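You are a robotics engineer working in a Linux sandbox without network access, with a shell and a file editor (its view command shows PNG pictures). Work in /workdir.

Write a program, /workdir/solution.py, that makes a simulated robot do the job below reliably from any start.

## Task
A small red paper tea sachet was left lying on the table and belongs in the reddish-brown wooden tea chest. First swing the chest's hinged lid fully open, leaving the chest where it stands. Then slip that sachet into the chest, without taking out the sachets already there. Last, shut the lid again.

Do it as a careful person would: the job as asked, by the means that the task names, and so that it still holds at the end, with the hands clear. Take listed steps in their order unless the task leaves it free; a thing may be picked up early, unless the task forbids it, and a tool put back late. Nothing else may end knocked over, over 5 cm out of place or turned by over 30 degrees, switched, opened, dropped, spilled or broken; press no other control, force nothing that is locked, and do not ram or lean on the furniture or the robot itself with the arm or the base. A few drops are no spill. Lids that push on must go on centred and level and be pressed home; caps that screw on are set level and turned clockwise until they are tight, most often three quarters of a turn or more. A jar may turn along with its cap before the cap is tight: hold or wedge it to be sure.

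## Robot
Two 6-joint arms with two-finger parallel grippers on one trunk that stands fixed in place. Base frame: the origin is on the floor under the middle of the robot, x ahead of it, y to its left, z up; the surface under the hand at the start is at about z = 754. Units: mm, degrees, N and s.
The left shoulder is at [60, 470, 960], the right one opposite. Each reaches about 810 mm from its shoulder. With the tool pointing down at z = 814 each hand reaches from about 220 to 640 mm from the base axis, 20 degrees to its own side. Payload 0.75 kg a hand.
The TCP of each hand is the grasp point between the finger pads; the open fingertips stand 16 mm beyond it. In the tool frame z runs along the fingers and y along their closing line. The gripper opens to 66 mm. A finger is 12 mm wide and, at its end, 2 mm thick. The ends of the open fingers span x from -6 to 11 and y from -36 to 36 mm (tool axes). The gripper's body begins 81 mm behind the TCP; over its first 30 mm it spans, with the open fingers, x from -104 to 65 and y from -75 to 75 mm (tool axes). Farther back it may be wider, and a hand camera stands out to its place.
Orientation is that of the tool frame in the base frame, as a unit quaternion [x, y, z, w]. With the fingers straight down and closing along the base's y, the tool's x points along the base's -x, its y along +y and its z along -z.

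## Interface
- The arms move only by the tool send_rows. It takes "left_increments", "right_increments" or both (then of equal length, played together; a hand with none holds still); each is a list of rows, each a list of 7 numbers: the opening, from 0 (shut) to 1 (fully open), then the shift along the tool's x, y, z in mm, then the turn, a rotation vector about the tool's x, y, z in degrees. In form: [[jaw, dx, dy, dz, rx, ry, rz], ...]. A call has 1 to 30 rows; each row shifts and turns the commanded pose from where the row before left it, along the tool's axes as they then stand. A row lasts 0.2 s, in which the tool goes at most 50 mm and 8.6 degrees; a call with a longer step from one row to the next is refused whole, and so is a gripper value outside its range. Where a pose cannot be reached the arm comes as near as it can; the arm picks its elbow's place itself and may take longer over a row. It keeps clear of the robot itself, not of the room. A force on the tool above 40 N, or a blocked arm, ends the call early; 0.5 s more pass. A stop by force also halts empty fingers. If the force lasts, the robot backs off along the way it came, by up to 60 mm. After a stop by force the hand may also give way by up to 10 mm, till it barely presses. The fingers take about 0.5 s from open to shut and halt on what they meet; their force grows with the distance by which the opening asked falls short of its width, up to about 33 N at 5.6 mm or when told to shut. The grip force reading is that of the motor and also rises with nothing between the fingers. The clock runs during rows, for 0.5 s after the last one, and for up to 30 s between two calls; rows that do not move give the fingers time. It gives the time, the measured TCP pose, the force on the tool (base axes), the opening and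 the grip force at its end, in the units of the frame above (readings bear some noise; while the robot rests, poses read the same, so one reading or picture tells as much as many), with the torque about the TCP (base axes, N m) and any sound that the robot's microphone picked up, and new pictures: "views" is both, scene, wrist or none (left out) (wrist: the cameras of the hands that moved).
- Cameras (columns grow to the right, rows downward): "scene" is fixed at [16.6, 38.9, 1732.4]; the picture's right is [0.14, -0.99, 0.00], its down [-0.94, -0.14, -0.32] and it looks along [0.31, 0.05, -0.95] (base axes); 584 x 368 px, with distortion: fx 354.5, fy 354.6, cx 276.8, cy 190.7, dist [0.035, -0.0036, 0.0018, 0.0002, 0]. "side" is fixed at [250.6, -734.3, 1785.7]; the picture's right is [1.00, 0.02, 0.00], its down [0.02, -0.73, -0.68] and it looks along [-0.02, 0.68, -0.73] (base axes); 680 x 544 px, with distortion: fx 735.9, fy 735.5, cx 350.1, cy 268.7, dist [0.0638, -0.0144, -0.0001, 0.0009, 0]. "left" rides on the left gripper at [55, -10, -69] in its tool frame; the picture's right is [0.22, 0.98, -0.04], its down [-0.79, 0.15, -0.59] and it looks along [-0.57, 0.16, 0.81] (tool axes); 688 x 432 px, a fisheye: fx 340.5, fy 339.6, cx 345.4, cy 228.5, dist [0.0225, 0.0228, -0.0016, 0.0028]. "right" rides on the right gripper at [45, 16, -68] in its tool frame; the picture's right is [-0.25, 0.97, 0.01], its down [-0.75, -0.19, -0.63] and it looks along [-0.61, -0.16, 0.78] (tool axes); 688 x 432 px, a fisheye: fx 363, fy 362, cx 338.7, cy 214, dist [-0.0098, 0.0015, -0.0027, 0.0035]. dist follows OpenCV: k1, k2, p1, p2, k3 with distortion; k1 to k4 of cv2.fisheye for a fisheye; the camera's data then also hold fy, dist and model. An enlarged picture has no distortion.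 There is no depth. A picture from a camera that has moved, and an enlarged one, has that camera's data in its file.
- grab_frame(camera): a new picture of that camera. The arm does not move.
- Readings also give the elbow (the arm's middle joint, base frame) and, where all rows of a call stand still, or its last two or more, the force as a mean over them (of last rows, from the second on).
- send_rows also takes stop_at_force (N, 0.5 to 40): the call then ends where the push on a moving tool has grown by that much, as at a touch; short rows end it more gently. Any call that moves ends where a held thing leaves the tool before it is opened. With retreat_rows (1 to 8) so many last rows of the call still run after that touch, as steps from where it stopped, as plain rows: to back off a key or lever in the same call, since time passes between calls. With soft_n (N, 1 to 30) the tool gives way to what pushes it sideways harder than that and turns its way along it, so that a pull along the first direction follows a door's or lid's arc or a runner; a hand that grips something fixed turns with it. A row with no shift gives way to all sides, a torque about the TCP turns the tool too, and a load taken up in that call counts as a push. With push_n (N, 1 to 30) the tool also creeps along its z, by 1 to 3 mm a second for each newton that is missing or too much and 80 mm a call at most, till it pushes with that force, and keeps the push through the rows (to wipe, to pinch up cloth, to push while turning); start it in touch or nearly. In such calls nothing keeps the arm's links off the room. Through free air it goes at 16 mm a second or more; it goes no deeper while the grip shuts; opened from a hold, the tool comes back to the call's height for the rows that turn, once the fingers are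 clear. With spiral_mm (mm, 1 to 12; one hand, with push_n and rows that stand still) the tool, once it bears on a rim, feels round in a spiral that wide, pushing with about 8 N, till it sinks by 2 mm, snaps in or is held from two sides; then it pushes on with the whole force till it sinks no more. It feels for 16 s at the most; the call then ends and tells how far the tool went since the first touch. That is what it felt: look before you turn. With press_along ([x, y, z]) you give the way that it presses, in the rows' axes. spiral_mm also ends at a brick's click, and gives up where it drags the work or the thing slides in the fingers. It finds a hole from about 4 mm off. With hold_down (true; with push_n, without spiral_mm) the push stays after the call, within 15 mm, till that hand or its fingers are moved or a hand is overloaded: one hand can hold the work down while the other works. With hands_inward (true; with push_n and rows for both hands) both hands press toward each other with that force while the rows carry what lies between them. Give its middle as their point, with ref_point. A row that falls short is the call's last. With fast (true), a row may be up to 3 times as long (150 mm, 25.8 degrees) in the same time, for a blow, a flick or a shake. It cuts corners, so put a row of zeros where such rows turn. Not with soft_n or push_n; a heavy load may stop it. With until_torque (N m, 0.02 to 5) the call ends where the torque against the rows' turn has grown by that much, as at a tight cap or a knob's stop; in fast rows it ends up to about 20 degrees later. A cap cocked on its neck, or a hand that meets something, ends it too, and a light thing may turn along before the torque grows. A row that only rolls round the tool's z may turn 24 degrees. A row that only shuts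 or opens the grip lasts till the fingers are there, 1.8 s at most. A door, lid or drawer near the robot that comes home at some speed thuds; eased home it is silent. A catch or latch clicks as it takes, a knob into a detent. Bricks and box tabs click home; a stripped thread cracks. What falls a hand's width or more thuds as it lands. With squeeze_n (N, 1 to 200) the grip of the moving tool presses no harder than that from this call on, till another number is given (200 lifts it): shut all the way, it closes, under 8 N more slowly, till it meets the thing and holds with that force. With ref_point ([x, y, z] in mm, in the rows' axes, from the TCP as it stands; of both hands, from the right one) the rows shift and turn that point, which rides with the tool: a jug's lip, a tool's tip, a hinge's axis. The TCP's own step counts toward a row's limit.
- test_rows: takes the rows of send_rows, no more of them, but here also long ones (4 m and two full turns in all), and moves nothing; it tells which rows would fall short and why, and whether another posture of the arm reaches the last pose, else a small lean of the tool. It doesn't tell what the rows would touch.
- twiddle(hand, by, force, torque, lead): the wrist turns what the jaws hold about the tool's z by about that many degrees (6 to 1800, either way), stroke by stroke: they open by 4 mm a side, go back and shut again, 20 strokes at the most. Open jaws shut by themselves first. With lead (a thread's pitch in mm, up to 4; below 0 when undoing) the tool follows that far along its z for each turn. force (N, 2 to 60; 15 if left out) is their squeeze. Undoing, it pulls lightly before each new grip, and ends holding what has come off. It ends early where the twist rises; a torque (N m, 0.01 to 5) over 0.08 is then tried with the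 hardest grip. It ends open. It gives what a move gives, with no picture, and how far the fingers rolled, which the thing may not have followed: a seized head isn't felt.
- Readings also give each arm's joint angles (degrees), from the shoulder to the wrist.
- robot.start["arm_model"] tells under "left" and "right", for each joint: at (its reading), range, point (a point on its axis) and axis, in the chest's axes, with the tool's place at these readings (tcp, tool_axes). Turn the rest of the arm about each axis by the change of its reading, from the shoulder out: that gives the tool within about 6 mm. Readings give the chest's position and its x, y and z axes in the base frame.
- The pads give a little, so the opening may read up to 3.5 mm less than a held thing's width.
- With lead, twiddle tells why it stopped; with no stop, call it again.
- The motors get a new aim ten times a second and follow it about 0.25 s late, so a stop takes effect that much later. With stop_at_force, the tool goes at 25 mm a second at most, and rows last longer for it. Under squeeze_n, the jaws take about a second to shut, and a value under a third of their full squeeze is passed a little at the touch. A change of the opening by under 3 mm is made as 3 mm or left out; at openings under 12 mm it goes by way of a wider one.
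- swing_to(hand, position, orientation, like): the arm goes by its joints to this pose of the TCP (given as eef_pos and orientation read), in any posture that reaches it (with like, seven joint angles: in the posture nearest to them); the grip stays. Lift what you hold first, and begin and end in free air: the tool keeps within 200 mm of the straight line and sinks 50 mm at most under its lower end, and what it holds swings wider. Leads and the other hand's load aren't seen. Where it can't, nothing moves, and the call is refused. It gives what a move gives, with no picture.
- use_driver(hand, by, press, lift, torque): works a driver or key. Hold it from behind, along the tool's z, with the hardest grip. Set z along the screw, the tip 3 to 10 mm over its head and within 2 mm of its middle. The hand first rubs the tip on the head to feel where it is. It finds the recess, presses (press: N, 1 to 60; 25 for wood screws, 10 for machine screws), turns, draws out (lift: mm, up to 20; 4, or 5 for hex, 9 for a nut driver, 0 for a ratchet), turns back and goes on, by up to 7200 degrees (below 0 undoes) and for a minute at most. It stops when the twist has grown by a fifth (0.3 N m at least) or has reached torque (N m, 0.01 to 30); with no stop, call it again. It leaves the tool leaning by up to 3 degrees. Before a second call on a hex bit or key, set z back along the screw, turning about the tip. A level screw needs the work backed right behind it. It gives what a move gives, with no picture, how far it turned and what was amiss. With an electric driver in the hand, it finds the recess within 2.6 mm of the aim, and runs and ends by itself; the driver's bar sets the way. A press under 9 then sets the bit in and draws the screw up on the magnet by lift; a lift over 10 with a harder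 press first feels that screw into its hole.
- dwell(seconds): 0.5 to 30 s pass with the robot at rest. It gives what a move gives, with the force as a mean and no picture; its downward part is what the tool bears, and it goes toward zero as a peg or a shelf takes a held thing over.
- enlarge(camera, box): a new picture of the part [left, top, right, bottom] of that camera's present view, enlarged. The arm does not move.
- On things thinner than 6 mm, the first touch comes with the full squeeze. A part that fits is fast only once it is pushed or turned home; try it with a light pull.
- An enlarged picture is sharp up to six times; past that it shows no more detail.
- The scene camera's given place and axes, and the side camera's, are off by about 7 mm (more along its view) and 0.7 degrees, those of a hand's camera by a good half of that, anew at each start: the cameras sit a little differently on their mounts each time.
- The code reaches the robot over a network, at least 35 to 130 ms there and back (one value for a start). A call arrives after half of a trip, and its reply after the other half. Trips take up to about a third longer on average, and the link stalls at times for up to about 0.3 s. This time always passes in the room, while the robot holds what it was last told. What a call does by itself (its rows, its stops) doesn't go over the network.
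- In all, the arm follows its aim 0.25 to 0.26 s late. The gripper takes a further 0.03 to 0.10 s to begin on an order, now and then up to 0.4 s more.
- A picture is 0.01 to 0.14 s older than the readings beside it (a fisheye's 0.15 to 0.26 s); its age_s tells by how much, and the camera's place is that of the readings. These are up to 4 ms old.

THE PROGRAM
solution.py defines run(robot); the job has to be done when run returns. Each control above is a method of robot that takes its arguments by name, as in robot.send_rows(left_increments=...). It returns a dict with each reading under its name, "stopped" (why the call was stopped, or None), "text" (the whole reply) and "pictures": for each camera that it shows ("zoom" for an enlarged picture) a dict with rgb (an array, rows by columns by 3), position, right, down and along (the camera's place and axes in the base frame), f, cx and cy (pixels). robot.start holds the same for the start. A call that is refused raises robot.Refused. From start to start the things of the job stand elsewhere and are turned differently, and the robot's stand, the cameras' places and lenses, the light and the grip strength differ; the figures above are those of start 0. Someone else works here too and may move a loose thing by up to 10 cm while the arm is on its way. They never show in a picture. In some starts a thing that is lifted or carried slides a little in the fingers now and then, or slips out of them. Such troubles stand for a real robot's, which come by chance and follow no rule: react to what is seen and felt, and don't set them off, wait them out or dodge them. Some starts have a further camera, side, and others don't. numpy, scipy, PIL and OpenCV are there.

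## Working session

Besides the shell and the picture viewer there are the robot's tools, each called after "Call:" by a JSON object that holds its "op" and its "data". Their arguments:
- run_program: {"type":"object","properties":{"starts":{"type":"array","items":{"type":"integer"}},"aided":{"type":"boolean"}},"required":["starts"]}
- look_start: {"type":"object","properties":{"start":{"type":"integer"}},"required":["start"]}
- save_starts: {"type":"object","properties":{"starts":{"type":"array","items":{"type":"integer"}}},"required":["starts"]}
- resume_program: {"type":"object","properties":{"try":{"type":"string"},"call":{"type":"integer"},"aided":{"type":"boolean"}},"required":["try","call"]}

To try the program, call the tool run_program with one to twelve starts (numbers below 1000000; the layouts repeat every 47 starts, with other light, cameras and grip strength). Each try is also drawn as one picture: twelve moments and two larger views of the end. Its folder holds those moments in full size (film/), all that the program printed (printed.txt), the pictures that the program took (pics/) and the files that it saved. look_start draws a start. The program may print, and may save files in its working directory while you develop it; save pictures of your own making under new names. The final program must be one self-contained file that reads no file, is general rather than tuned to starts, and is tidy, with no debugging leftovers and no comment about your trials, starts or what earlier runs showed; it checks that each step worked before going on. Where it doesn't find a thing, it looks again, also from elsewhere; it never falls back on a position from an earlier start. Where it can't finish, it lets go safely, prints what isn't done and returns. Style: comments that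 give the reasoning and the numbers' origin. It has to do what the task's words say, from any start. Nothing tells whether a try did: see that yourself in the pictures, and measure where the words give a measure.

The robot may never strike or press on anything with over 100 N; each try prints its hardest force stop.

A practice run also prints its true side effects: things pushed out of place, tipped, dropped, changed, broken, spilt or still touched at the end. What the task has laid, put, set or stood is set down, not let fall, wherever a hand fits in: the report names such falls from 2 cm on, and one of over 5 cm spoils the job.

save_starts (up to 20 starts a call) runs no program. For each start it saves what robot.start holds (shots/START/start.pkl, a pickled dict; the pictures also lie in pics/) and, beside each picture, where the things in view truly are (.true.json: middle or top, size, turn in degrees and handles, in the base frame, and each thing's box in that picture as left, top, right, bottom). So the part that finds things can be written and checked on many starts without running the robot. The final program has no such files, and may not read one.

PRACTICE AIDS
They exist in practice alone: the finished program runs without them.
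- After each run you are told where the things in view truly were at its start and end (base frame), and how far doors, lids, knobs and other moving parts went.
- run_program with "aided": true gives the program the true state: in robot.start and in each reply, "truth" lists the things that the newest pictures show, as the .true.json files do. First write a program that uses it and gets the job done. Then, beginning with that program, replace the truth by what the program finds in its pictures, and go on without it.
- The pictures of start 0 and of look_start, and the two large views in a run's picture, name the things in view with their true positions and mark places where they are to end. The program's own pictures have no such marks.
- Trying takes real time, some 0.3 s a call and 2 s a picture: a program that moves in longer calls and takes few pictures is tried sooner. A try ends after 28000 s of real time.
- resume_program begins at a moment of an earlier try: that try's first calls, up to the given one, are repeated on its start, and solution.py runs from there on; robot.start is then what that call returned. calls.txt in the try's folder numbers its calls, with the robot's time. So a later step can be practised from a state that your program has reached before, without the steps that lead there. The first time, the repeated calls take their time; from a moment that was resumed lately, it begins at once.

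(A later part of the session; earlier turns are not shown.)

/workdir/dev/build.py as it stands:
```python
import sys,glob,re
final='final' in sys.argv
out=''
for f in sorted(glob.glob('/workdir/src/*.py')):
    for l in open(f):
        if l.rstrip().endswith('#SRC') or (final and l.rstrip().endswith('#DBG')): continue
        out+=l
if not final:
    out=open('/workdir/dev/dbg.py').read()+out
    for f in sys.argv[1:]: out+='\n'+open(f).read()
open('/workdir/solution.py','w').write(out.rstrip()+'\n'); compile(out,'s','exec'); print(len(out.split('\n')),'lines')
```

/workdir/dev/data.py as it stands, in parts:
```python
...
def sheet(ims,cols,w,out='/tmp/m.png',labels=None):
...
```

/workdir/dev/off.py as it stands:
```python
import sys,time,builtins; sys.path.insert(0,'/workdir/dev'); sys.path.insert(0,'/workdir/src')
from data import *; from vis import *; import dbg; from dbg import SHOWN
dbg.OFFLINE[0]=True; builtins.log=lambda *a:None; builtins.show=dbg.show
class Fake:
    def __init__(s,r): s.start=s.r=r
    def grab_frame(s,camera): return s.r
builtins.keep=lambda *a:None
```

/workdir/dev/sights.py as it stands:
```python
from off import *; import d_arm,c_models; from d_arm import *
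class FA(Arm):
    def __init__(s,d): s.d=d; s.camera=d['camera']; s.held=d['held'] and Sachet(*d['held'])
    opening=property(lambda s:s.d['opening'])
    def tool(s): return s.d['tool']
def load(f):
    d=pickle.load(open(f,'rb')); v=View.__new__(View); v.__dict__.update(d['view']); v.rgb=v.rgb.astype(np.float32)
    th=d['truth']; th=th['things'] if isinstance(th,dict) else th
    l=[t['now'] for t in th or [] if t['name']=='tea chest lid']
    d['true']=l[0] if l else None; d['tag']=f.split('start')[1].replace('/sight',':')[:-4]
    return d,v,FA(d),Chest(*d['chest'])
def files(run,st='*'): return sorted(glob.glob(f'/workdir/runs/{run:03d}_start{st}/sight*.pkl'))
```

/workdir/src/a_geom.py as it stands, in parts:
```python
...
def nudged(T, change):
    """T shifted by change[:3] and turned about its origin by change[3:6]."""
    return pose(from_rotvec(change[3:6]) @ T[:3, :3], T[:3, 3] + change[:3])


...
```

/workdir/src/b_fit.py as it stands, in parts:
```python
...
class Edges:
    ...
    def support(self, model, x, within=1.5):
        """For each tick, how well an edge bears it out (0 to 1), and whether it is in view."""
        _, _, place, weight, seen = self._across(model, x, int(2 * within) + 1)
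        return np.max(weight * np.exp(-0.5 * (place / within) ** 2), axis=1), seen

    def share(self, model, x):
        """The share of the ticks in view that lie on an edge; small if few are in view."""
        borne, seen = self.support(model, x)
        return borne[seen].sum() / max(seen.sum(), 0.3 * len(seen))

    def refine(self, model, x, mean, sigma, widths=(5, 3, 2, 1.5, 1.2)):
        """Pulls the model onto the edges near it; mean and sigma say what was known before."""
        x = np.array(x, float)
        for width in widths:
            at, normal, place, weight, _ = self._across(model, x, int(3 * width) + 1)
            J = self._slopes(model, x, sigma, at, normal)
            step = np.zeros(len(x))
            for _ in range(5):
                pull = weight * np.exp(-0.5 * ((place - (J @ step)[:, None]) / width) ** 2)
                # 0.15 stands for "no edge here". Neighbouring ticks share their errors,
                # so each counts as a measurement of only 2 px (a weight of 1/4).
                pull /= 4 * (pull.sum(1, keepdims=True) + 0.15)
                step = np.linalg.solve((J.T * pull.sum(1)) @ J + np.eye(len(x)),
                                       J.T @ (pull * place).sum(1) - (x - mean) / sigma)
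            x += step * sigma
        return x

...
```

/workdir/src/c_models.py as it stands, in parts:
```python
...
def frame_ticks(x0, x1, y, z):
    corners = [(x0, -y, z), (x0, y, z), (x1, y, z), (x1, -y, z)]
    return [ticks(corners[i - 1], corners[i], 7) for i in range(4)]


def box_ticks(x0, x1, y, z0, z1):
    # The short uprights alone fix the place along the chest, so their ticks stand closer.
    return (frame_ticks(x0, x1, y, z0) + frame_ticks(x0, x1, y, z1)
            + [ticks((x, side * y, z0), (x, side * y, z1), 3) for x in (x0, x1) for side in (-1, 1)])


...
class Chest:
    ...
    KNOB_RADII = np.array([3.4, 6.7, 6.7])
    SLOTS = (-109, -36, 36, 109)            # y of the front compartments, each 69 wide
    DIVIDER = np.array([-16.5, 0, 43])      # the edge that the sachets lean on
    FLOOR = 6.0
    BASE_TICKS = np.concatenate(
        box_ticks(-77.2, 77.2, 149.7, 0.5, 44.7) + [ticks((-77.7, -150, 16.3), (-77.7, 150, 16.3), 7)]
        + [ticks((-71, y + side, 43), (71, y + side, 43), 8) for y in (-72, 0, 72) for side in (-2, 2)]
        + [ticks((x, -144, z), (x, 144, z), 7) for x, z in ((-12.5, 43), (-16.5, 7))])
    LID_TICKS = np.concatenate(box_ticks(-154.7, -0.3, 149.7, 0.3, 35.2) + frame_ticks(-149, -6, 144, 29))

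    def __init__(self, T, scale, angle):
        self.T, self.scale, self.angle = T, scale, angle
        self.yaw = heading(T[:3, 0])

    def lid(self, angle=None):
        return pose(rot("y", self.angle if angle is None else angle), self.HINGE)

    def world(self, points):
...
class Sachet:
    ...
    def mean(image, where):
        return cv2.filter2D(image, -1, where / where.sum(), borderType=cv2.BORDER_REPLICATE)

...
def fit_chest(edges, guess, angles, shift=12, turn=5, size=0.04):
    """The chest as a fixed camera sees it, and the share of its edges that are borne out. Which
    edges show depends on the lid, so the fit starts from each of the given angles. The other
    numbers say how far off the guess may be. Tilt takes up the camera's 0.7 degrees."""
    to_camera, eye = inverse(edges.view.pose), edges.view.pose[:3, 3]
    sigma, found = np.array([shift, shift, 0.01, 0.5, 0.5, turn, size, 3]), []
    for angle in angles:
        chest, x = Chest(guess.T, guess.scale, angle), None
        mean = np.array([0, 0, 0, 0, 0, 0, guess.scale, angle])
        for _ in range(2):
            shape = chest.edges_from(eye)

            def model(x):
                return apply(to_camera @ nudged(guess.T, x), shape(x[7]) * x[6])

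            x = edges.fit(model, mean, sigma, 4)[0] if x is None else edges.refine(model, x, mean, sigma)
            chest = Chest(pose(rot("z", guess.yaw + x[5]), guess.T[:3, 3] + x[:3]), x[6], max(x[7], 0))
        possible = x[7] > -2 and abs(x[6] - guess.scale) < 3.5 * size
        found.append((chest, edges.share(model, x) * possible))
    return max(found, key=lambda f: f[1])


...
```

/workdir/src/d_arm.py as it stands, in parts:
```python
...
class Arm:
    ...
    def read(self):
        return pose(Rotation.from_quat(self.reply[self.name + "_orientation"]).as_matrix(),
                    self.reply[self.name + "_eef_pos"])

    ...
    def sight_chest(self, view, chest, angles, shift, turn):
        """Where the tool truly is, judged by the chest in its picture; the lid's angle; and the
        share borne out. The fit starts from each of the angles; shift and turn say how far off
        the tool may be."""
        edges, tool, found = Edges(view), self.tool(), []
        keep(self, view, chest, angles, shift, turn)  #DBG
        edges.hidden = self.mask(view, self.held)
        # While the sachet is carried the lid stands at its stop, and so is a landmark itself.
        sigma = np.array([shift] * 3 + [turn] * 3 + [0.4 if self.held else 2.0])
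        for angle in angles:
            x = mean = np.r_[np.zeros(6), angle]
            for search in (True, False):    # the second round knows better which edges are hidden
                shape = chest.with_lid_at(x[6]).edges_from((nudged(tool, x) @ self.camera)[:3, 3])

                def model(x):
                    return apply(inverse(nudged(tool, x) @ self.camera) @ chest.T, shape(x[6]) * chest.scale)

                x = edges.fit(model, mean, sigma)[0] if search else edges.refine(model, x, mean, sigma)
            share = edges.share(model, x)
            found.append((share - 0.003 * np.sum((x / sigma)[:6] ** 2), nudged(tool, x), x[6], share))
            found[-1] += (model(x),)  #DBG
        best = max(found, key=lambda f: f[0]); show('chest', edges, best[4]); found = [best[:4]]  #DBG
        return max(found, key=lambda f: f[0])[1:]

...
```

View /tmp/m.png

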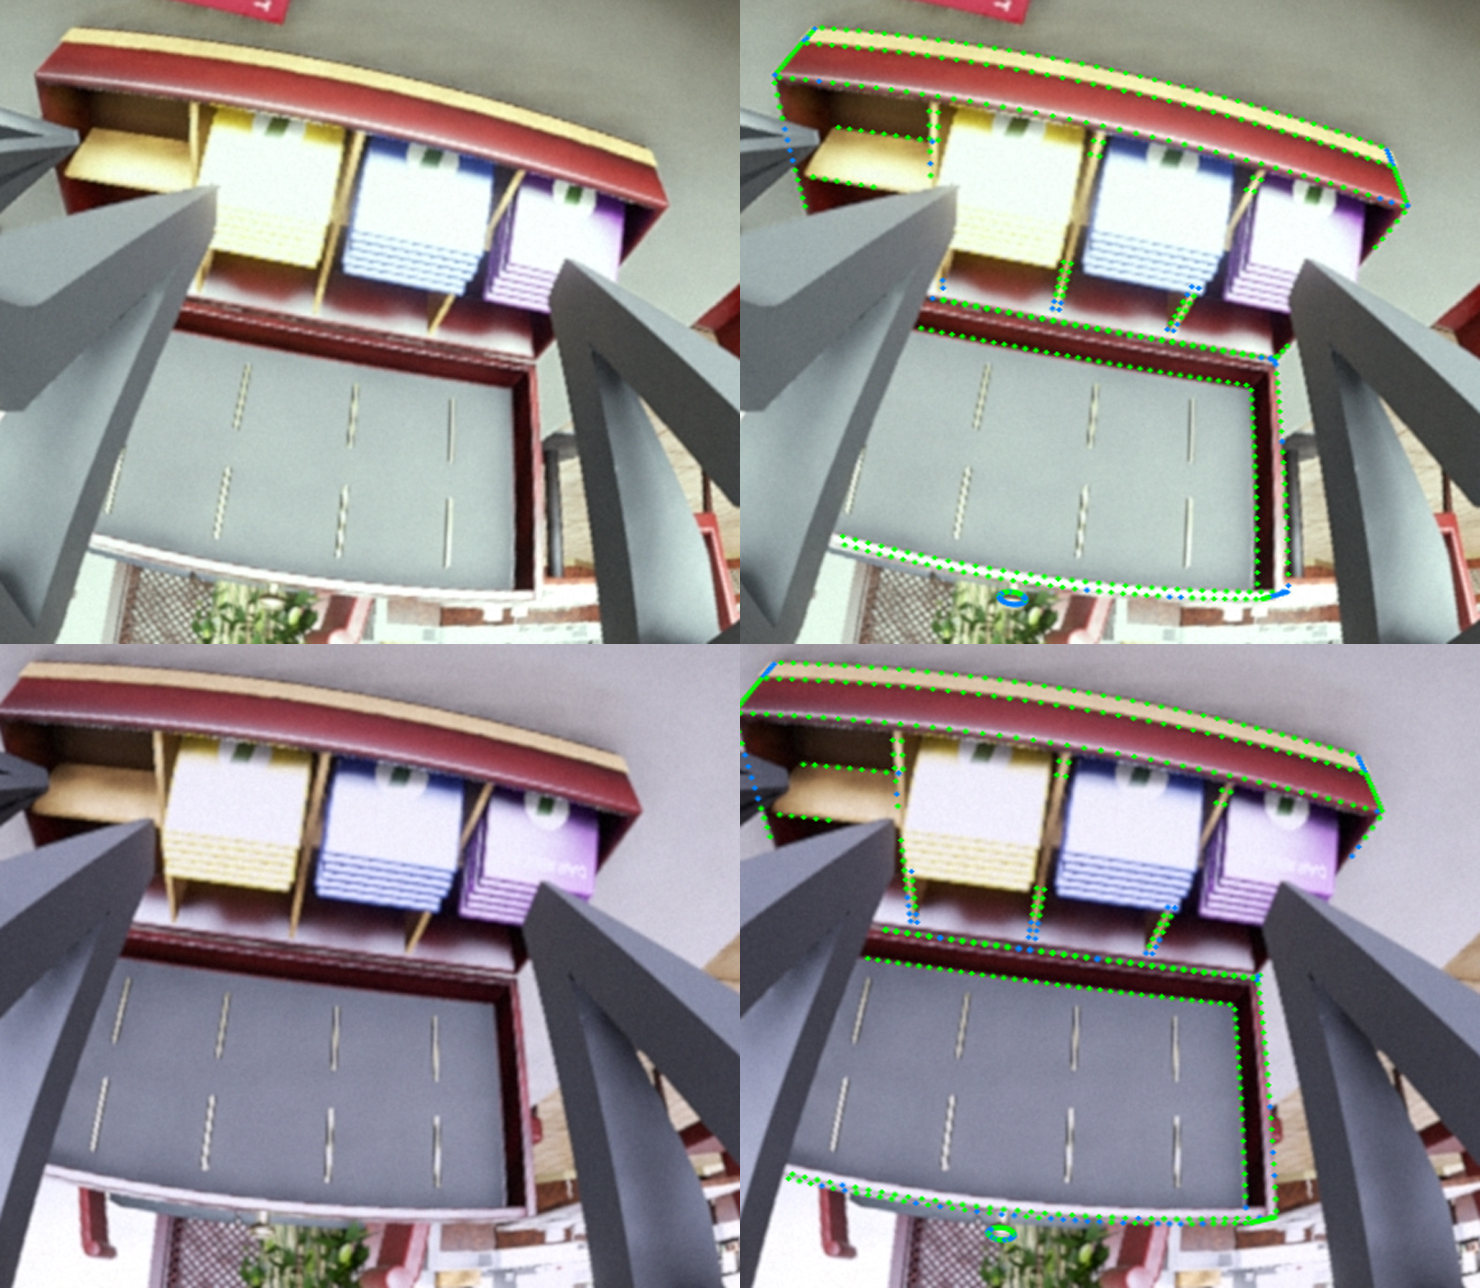

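```bash
cd /workdir && for d in runs/01[78]_start*; do echo -n "${d##*start}: "; grep "^chest" $d/log.txt | awk '{printf "%s/%s/%s ", $(NF-2),$(NF-1),$NF}'; echo; done
cp src/c_models.py /tmp/c_old.py; cp src/d_arm.py /tmp/d_old.py
python3 - <<'E'
p='src/b_fit.py'; s=open(p).read()
s=s.replace('''    def refine(self''','''    def evidence(self, model, x):
        """Ticks on an edge less ticks off one. Unlike the share, this compares models of
        different size fairly: a shut chest has few edges, and most are also an open one's."""
        borne, seen = self.support(model, x)
        return np.sum(2 * borne[seen] - 1)

    def refine(self''')
open(p,'w').write(s)
p='src/d_arm.py'; s=open(p).read()
s=s.replace('''            share = edges.share(model, x)
            found.append((share - 0.003 * np.sum((x / sigma)[:6] ** 2), nudged(tool, x), x[6], share))
''','''            worth = edges.evidence(model, x) - 2 * np.sum((x / sigma)[:6] ** 2)
            found.append((worth, nudged(tool, x), x[6], edges.share(model, x)))
''')
open(p,'w').write(s)
E
cat > dev/t_s2.py <<'E'
from sights import *
builtins.show=lambda *a:None
var=sys.argv[1]; C=Chest
if 'L' in var: C.LID_TICKS=np.concatenate([C.LID_TICKS]+frame_ticks(-149,-6,144,0))
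if 'B' in var: C.BASE_TICKS=np.concatenate([C.BASE_TICKS]+frame_ticks(-71.5,71.5,144,45))
R={}
for f in sum([files(int(r)) for r in sys.argv[2:]],[]):
    d,v,a,c=load(f)
    if d['true'] is None or min(abs(np.array(d['angles'])-d['true']))>8: continue
    an=d['angles'] if len(d['angles'])>1 else [d['true']]
    if len(an)>8: an=an[:2]+an[-2:]
    T,ang,sh=a.sight_chest(v,c,an,d['shift'],d['turn'])
    R.setdefault((d['where'],int(np.digitize(d['true'],[25,60,85]))),[]).append((ang-d['true'],sh,d['tag']))
for k,r in sorted(R.items()):
    e=np.array([x[0] for x in r]); s=np.array([x[1] for x in r])
    print(var,k,len(r),'mean %.1f rms %.1f'%(e.mean(),np.sqrt((e**2).mean())),'share %.2f min %.2f'%(s.mean(),s.min()),[(x[2],round(x[0])) for x in r if abs(x[0])>2.5][:6])
E
cd dev; (python3 t_s2.py 0 18 > /tmp/p1; python3 t_s2.py LB 18 > /tmp/p3) & python3 t_s2.py L 18 > /tmp/p2; wait; cat /tmp/p[123]
```

```text
1: 0.96/2.12/0.85 0.96/92.24/0.84 0.96/92.62/0.86 0.96/92.71/0.83 0.96/92.78/0.77 0.96/92.92/0.77 
12: 1.1/14.87/0.81 1.09/92.78/0.86 1.09/92.79/0.86 1.09/92.55/0.82 1.09/92.69/0.84 1.09/92.8/0.83 
27: 0.97/2.75/0.7 0.98/92.33/0.81 0.98/92.26/0.81 0.98/92.27/0.81 0.98/92.26/0.81 0.98/92.28/0.81 
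7: 0.94/0/0.72 0.94/92.95/0.72 0.94/92.53/0.72 0.94/92.59/0.72 0.94/92.58/0.72 0.94/92.58/0.73 
8: 0.96/8.71/0.76 0.95/91.2/0.79 0.95/90.91/0.77 
9: 1.03/8.19/0.76 1.03/45.9/0.79 1.03/91.36/0.89 1.03/91.26/0.9 
0: 0.92/17.23/0.87 0.92/92.7/0.87 0.92/92.59/0.87 0.92/92.31/0.71 0.92/92.55/0.72 0.92/92.33/0.71 
11: 1.05/0/0.81 1.05/92.29/0.81 1.05/92.03/0.82 1.05/92.35/0.82 1.05/91.89/0.82 1.05/92.65/0.82 
23: 1.02/2.26/0.78 1.02/93.17/0.83 1.02/93.34/0.81 1.02/93.21/0.8 
33: 1.05/9.0/0.79 1.05/93.13/0.84 1.05/93.26/0.82 
39: 0.95/5.6/0.8 0.96/90.64/0.86 0.96/90.75/0.88 0.92/4.57/0.84 
42: 0.95/8.33/0.76 0.96/91.95/0.84 0.96/92.0/0.85 0.96/90.99/0.88 0.96/91.43/0.9 
7: 0.94/0/0.74 0.94/93.12/0.73 0.94/93.25/0.72 
0 ('hold_chest', 1) 14 mean 0.7 rms 0.9 share 0.68 min 0.55 []
0 ('hold_chest', 3) 18 mean 0.5 rms 1.8 share 0.66 min 0.58 [('23:14', 4), ('23:19', 5)]
0 ('place', 3) 13 mean -0.1 rms 0.2 share 0.64 min 0.45 []
0 ('survey', 0) 11 mean -0.2 rms 0.3 share 0.82 min 0.75 []
0 ('survey', 1) 11 mean 0.2 rms 0.3 share 0.77 min 0.69 []
0 ('survey', 2) 7 mean -0.6 rms 0.6 share 0.76 min 0.74 []
0 ('survey', 3) 28 mean -1.7 rms 3.0 share 0.72 min 0.64 [('11:08', -6), ('11:10', 3), ('33:08', -4), ('33:09', -4), ('33:10', -3), ('33:13', -4)]
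0 ('turn_by_knob', 0) 14 mean 0.0 rms 0.2 share 0.78 min 0.75 []
0 ('turn_by_knob', 3) 21 mean 0.0 rms 0.9 share 0.56 min 0.37 []
L ('hold_chest', 1) 14 mean 0.9 rms 1.0 share 0.68 min 0.57 []
L ('hold_chest', 3) 18 mean 0.5 rms 1.2 share 0.68 min 0.56 []
L ('place', 3) 13 mean -0.1 rms 0.2 share 0.69 min 0.59 []
L ('survey', 0) 11 mean -0.2 rms 0.3 share 0.82 min 0.75 []
L ('survey', 1) 11 mean 0.2 rms 0.2 share 0.77 min 0.70 []
L ('survey', 2) 7 mean 1.0 rms 1.0 share 0.76 min 0.74 []
L ('survey', 3) 28 mean 0.5 rms 1.7 share 0.73 min 0.62 [('11:10', 3), ('39:18', -7)]
L ('turn_by_knob', 0) 14 mean 0.0 rms 0.2 share 0.78 min 0.75 []
L ('turn_by_knob', 3) 21 mean 0.2 rms 0.7 share 0.62 min 0.46 []
LB ('hold_chest', 1) 14 mean 0.8 rms 0.9 share 0.68 min 0.57 []
LB ('hold_chest', 3) 18 mean 0.8 rms 1.0 share 0.68 min 0.55 []
LB ('place', 3) 13 mean 0.0 rms 0.2 share 0.66 min 0.57 []
LB ('survey', 0) 11 mean 0.2 rms 0.6 share 0.81 min 0.73 []
LB ('survey', 1) 11 mean 1.0 rms 1.1 share 0.73 min 0.66 []
LB ('survey', 2) 7 mean 1.7 rms 1.7 share 0.73 min 0.70 []
LB ('survey', 3) 28 mean 1.4 rms 1.5 share 0.71 min 0.64 [('7:13', 3)]
LB ('turn_by_knob', 0) 14 mean 0.2 rms 0.5 share 0.76 min 0.67 []
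LB ('turn_by_knob', 3) 21 mean 0.1 rms 0.7 share 0.54 min 0.39 []
```

```bash
cd /workdir && python3 - <<'E'
p='src/c_models.py'; s=open(p).read()
s=s.replace("np.concatenate(box_ticks(-154.7, -0.3, 149.7, 0.3, 35.2) + frame_ticks(-149, -6, 144, 29))","np.concatenate(box_ticks(-154.7, -0.3, 149.7, 0.3, 35.2)\n                               + frame_ticks(-149, -6, 144, 29) + frame_ticks(-149.3, -5.7, 144.3, 0.3))")
s=s.replace('''        found.append((chest, edges.share(model, x) * possible))
    return max(found, key=lambda f: f[1])''','''        found.append((possible, edges.evidence(model, x), chest, edges.share(model, x) * possible))
    return max(found, key=lambda f: f[:2])[2:]''')
open(p,'w').write(s)
E
cd dev; cat > t_s1.py <<'E'
from sights import *
o=[]
for f in files(18):
    d,v,a,c=load(f)
    if d['where']=='turn_by_knob' and d['true']>90 and d['angles'][0]>80:
        T,ang,sh=a.sight_chest(v,c,d['angles'],d['shift'],d['turn']); o.append((sh,d['tag']+' %.2f'%sh,SHOWN[-1]))
o.sort(key=lambda x:x[0]); o=[o[i] for i in (0,1,2,4,10,-1)]
sheet([x[2] for x in o],3,500,labels=[x[1] for x in o])
E
python3 t_s1.py
```

```text
(no output)
```

View /tmp/m.png

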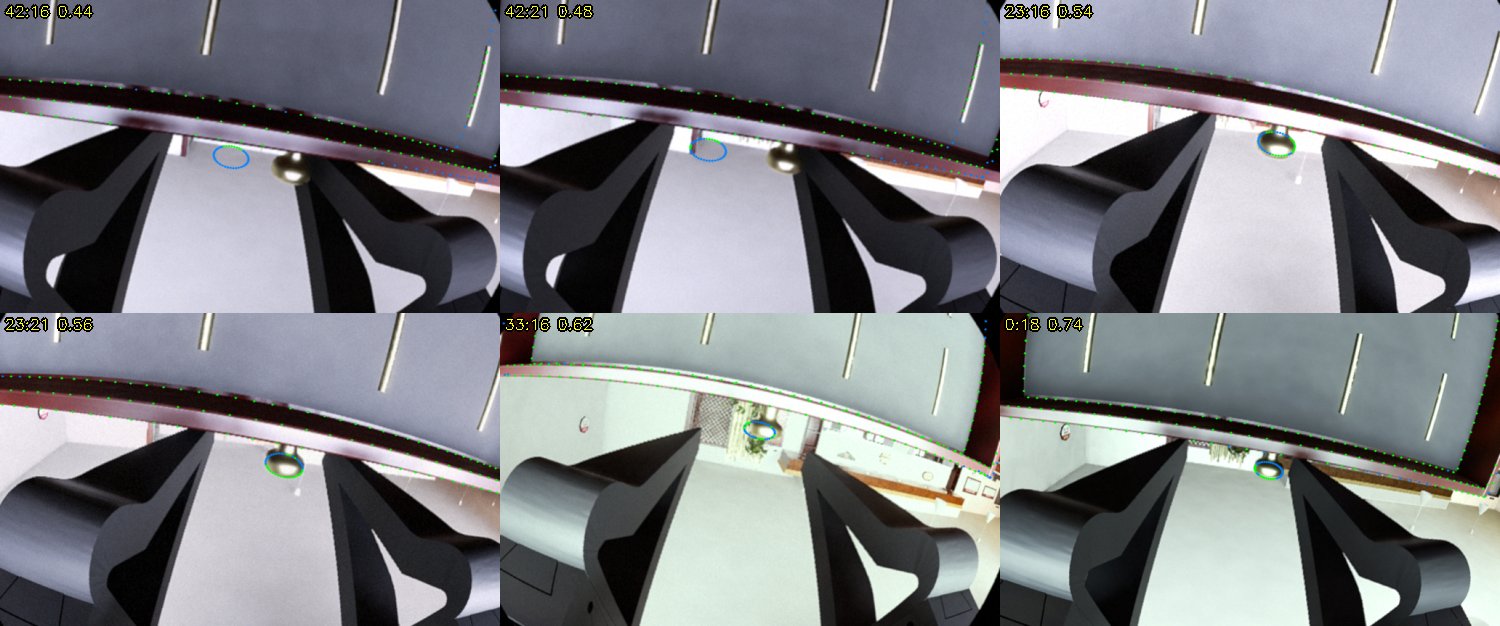

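```bash
cd /workdir && wc -l src/*.py dev/dbg.py dev/build.py && cat src/a_geom.py src/b_fit.py
```

```text
  116 src/a_geom.py
  123 src/b_fit.py
  256 src/c_models.py
  250 src/d_arm.py
  508 src/e_job.py
   35 dev/dbg.py
   11 dev/build.py
 1299 total
from functools import lru_cache
from itertools import product

import cv2
import numpy as np
from scipy.spatial.transform import Rotation

# ------------------------------------------------------------------ geometry
# Poses are 4 x 4 matrices; lengths are in mm and angles in degrees.

UP = np.array([0.0, 0.0, 1.0])


def unit(v):
    v = np.asarray(v, float)
    return v / (np.linalg.norm(v, axis=-1, keepdims=True) + 1e-12)


def rot(axis, degrees):
    c, s = np.cos(np.radians(degrees)), np.sin(np.radians(degrees))
    return np.array({"x": [[1, 0, 0], [0, c, -s], [0, s, c]],
                     "y": [[c, 0, s], [0, 1, 0], [-s, 0, c]],
                     "z": [[c, -s, 0], [s, c, 0], [0, 0, 1]]}[axis])


def from_rotvec(degrees):
    return cv2.Rodrigues(np.radians(np.asarray(degrees, float)))[0]


def to_rotvec(R):
    return Rotation.from_matrix(R).as_rotvec(degrees=True)


def pose(R=np.eye(3), position=(0, 0, 0)):
    T = np.eye(4)
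    T[:3, :3], T[:3, 3] = R, position
    return T


def inverse(T):
    return pose(T[:3, :3].T, -T[:3, :3].T @ T[:3, 3])


def apply(T, points):
    return np.asarray(points, float) @ T[:3, :3].T + T[:3, 3]


def shifted(T, by):
    return pose(T[:3, :3], T[:3, 3] + by)


def nudged(T, change):
    """T shifted by change[:3] and turned about its origin by change[3:6]."""
    return pose(from_rotvec(change[3:6]) @ T[:3, :3], T[:3, 3] + change[:3])


def heading(v):
    return np.degrees(np.arctan2(v[1], v[0]))


def wrap(degrees, period=360):
    return (degrees + period / 2) % period - period / 2


def poses_between(A, B, step, turn=6.0):
    """Evenly spaced poses from A (left out) to B."""
    d, w = B[:3, 3] - A[:3, 3], to_rotvec(B[:3, :3] @ A[:3, :3].T)
    n = max(1, int(np.ceil(max(np.linalg.norm(d) / step, np.linalg.norm(w) / turn))))
    return [nudged(A, np.r_[d, w] * i / n) for i in range(1, n + 1)]


# ------------------------------------------------------------------ pictures

class View:
    """A picture with its lens and its camera's pose."""

    def __init__(self, picture):
        self.rgb = np.asarray(picture["rgb"], np.float32)
        self.size = np.array(self.rgb.shape[1::-1])
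        axes = np.column_stack([picture[k] for k in ("right", "down", "along")])
        self.pose = pose(Rotation.from_matrix(axes).as_matrix(), picture["position"])
        self.f = np.array([picture["f"], picture.get("fy", picture["f"])])
        self.centre = np.array([picture["cx"], picture["cy"]])
        self.fisheye = picture.get("model") == "fisheye"
        self.dist = np.r_[picture.get("dist", []), np.zeros(5)][:5]

    def lens(self, points):
        """Pixels of points given in the camera's frame."""
        xy, z, k = points[..., :2], points[..., 2:], self.dist
        if self.fisheye:
            t = np.arctan2(np.linalg.norm(xy, axis=-1, keepdims=True), z)
            t2 = np.minimum(t * t, 2.0)     # the polynomial only holds within the picture
            xy = unit(xy) * t * (1 + t2 * (k[0] + t2 * (k[1] + t2 * (k[2] + t2 * k[3]))))
        else:
            xy = xy / np.maximum(z, 1.0)
            if k.any():
                x, y = xy[..., :1], xy[..., 1:]
                r2 = np.minimum(x * x + y * y, 2.0)
                xy = (xy * (1 + r2 * (k[0] + r2 * (k[1] + r2 * k[4])) + 2 * (k[2] * y + k[3] * x))
                      + r2 * k[[3, 2]])
        return xy * self.f + self.centre

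    def project(self, points):
        """Pixels of points given in the base frame."""
        return self.lens(apply(inverse(self.pose), points))

    def shows(self, pixels, margin=2):
        return np.all((pixels >= margin) & (pixels <= self.size - 1 - margin), axis=-1)


def sample(image, pixels):
    """The image's values at pixels (rows x columns x 2), interpolated."""
    return cv2.remap(image, pixels.astype(np.float32), None, cv2.INTER_LINEAR,
                     borderMode=cv2.BORDER_REPLICATE)


from a_geom import *  #SRC
# -------------------------------------------------------------- edge fitting
# Everything is located by laying a wire model over a picture. A model is a function
# from its parameters to "ticks" in the camera's frame: an array N x 2 x 3 that holds
# points on the edges, each with a second point 1 mm further along its edge.

def ticks(a, b, spacing):
    a, b = np.asarray(a, float), np.asarray(b, float)
    n = max(2, int(round(np.linalg.norm(b - a) / spacing)))
    points = a + (b - a) * ((np.arange(n) + 0.5) / n)[:, None]
    return np.stack([points, points + unit(b - a)], axis=1)


class Edges:
    """The edges of one picture, and the fitting of a model to them."""

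    def __init__(self, view, image=None, faint=2.0):
        """Without an image, all colour edges count. With one (a single channel), only those
        that have the higher value to the right of the tick. faint: half-weight gradient."""
        self.view, self.faint, self.signed = view, faint, image is not None
        if image is None:
            image = 100 * np.log(view.rgb + 30)     # edges in shade then count like lit ones
        image = cv2.GaussianBlur(image.astype(np.float32), (0, 0), 1.0)
        self.gx, self.gy = (cv2.Sobel(image, cv2.CV_32F, *d, scale=1 / 8) for d in ((1, 0), (0, 1)))
        self.hidden = np.zeros(view.rgb.shape[:2], np.float32)

    def _across(self, model, x, reach):
        """Pixels and normals of the ticks, and the edges found across each of them."""
        ends = self.view.lens(model(x))
        at, along = ends[:, 0], unit(ends[:, 1] - ends[:, 0])
        normal = along[:, ::-1] * [-1, 1]
        steps = np.arange(-reach - 1, reach + 2)
        pixels = at[:, None] + steps[:, None] * normal[:, None]
        gx, gy = (np.atleast_3d(sample(g, pixels)) for g in (self.gx, self.gy))
        nx, ny = normal[:, :1, None], normal[:, 1:, None]
        rise = gx * nx + gy * ny
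        rise = rise[..., 0] if self.signed else np.linalg.norm(rise, axis=2)
        askew = np.linalg.norm(gy * nx - gx * ny, axis=2)[:, 1:-1]
        before, here, after = rise[:, :-2], rise[:, 1:-1], rise[:, 2:]
        seen = (self.view.shows(pixels) & (sample(self.hidden, pixels) == 0))[:, 1:-1]
        strength = np.maximum(here - 2 * askew, 0) * ((here > before) & (here >= after) & seen)
        place = steps[1:-1] + np.clip((after - before) / (2 * (2 * here - before - after) + 1e-6), -1, 1)
        return at, normal, place, strength ** 2 / (strength ** 2 + self.faint ** 2), seen[:, reach]

    def _slopes(self, model, x, sigma, at, normal):
        """How far each tick moves across its edge, in pixels for one sigma of each parameter."""
        return np.column_stack([np.sum((self.view.lens(model(x + d * 0.01)[:, 0]) - at) * normal, 1) * 100
                                for d in np.diag(sigma)])

    def support(self, model, x, within=1.5):
        """For each tick, how well an edge bears it out (0 to 1), and whether it is in view."""
        _, _, place, weight, seen = self._across(model, x, int(2 * within) + 1)
        return np.max(weight * np.exp(-0.5 * (place / within) ** 2), axis=1), seen

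    def share(self, model, x):
        """The share of the ticks in view that lie on an edge; small if few are in view."""
        borne, seen = self.support(model, x)
        return borne[seen].sum() / max(seen.sum(), 0.3 * len(seen))

    def evidence(self, model, x):
        """Ticks on an edge less ticks off one. Unlike the share, this compares models of
        different size fairly: a shut chest has few edges, and most are also an open one's."""
        borne, seen = self.support(model, x)
        return np.sum(2 * borne[seen] - 1)

    def refine(self, model, x, mean, sigma, widths=(5, 3, 2, 1.5, 1.2)):
        """Pulls the model onto the edges near it; mean and sigma say what was known before."""
        x = np.array(x, float)
        for width in widths:
            at, normal, place, weight, _ = self._across(model, x, int(3 * width) + 1)
            J = self._slopes(model, x, sigma, at, normal)
            step = np.zeros(len(x))
            for _ in range(5):
                pull = weight * np.exp(-0.5 * ((place - (J @ step)[:, None]) / width) ** 2)
                # 0.15 stands for "no edge here". Neighbouring ticks share their errors,
                # so each counts as a measurement of only 2 px (a weight of 1/4).
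                pull /= 4 * (pull.sum(1, keepdims=True) + 0.15)
                step = np.linalg.solve((J.T * pull.sum(1)) @ J + np.eye(len(x)),
                                       J.T @ (pull * place).sum(1) - (x - mean) / sigma)
            x += step * sigma
        return x

    def guesses(self, model, mean, sigma, count, reach=90):
        """Distinct parameter sets near which the model meets many edges. Random draws are
        improved step by step against a table of the edges across each tick."""
        at, normal, _, weight, _ = self._across(model, mean, reach)
        J = self._slopes(model, mean, sigma, at, normal).astype(np.float32)
        rows = np.arange(len(J)) * (2 * reach + 1) + reach
        stride = np.linalg.cholesky(np.linalg.inv(J.T @ J / len(J) + 25 * np.eye(len(mean))))
        random = np.random.default_rng(0)
        draws = random.normal(size=(6000, len(mean))) * 1.2
        for width, keep in ((8, 1200), (4, 400), (2, 200)):
            table = cv2.GaussianBlur(weight.astype(np.float32), (6 * width + 1, 1), width)
            table = np.minimum(table * width * 2.5, 1)
            # Cluttered parts of the picture have edges everywhere and so prove less.
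            table = (table - 0.5 * cv2.blur(table, (41, 1))).ravel()

            def worth(d):
                moved = np.clip(np.rint(d.astype(np.float32) @ J.T), -reach, reach).astype(int)
                return table[moved + rows].sum(1) - (d ** 2).sum(1)

            draws = draws[np.argsort(-worth(draws))[:keep]]
            value = worth(draws)
            for _ in range(12):
                trial = draws + random.normal(size=draws.shape) @ stride.T * width * 0.45
                trial_value = worth(trial)
                better = trial_value > value
                draws[better], value[better] = trial[better], trial_value[better]
        chosen = []
        for d in draws[np.argsort(-value)]:
            if len(chosen) < count and all(np.sqrt(np.mean((J @ (d - c)) ** 2)) > 4 for c in chosen):
                chosen.append(d)
        return [mean + d * sigma for d in chosen]

    def fit(self, model, mean, sigma, tries=8):
        """The best parameters, and their share."""
        mean, sigma = np.asarray(mean, float), np.asarray(sigma, float)
        starts = [mean] + (self.guesses(model, mean, sigma, tries) if tries else [])
        best = max((self.refine(model, x, mean, sigma) for x in starts),
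                   key=lambda x: self.support(model, x)[0].sum() - np.sum(((x - mean) / sigma) ** 2))
        return best, self.share(model, best)
```

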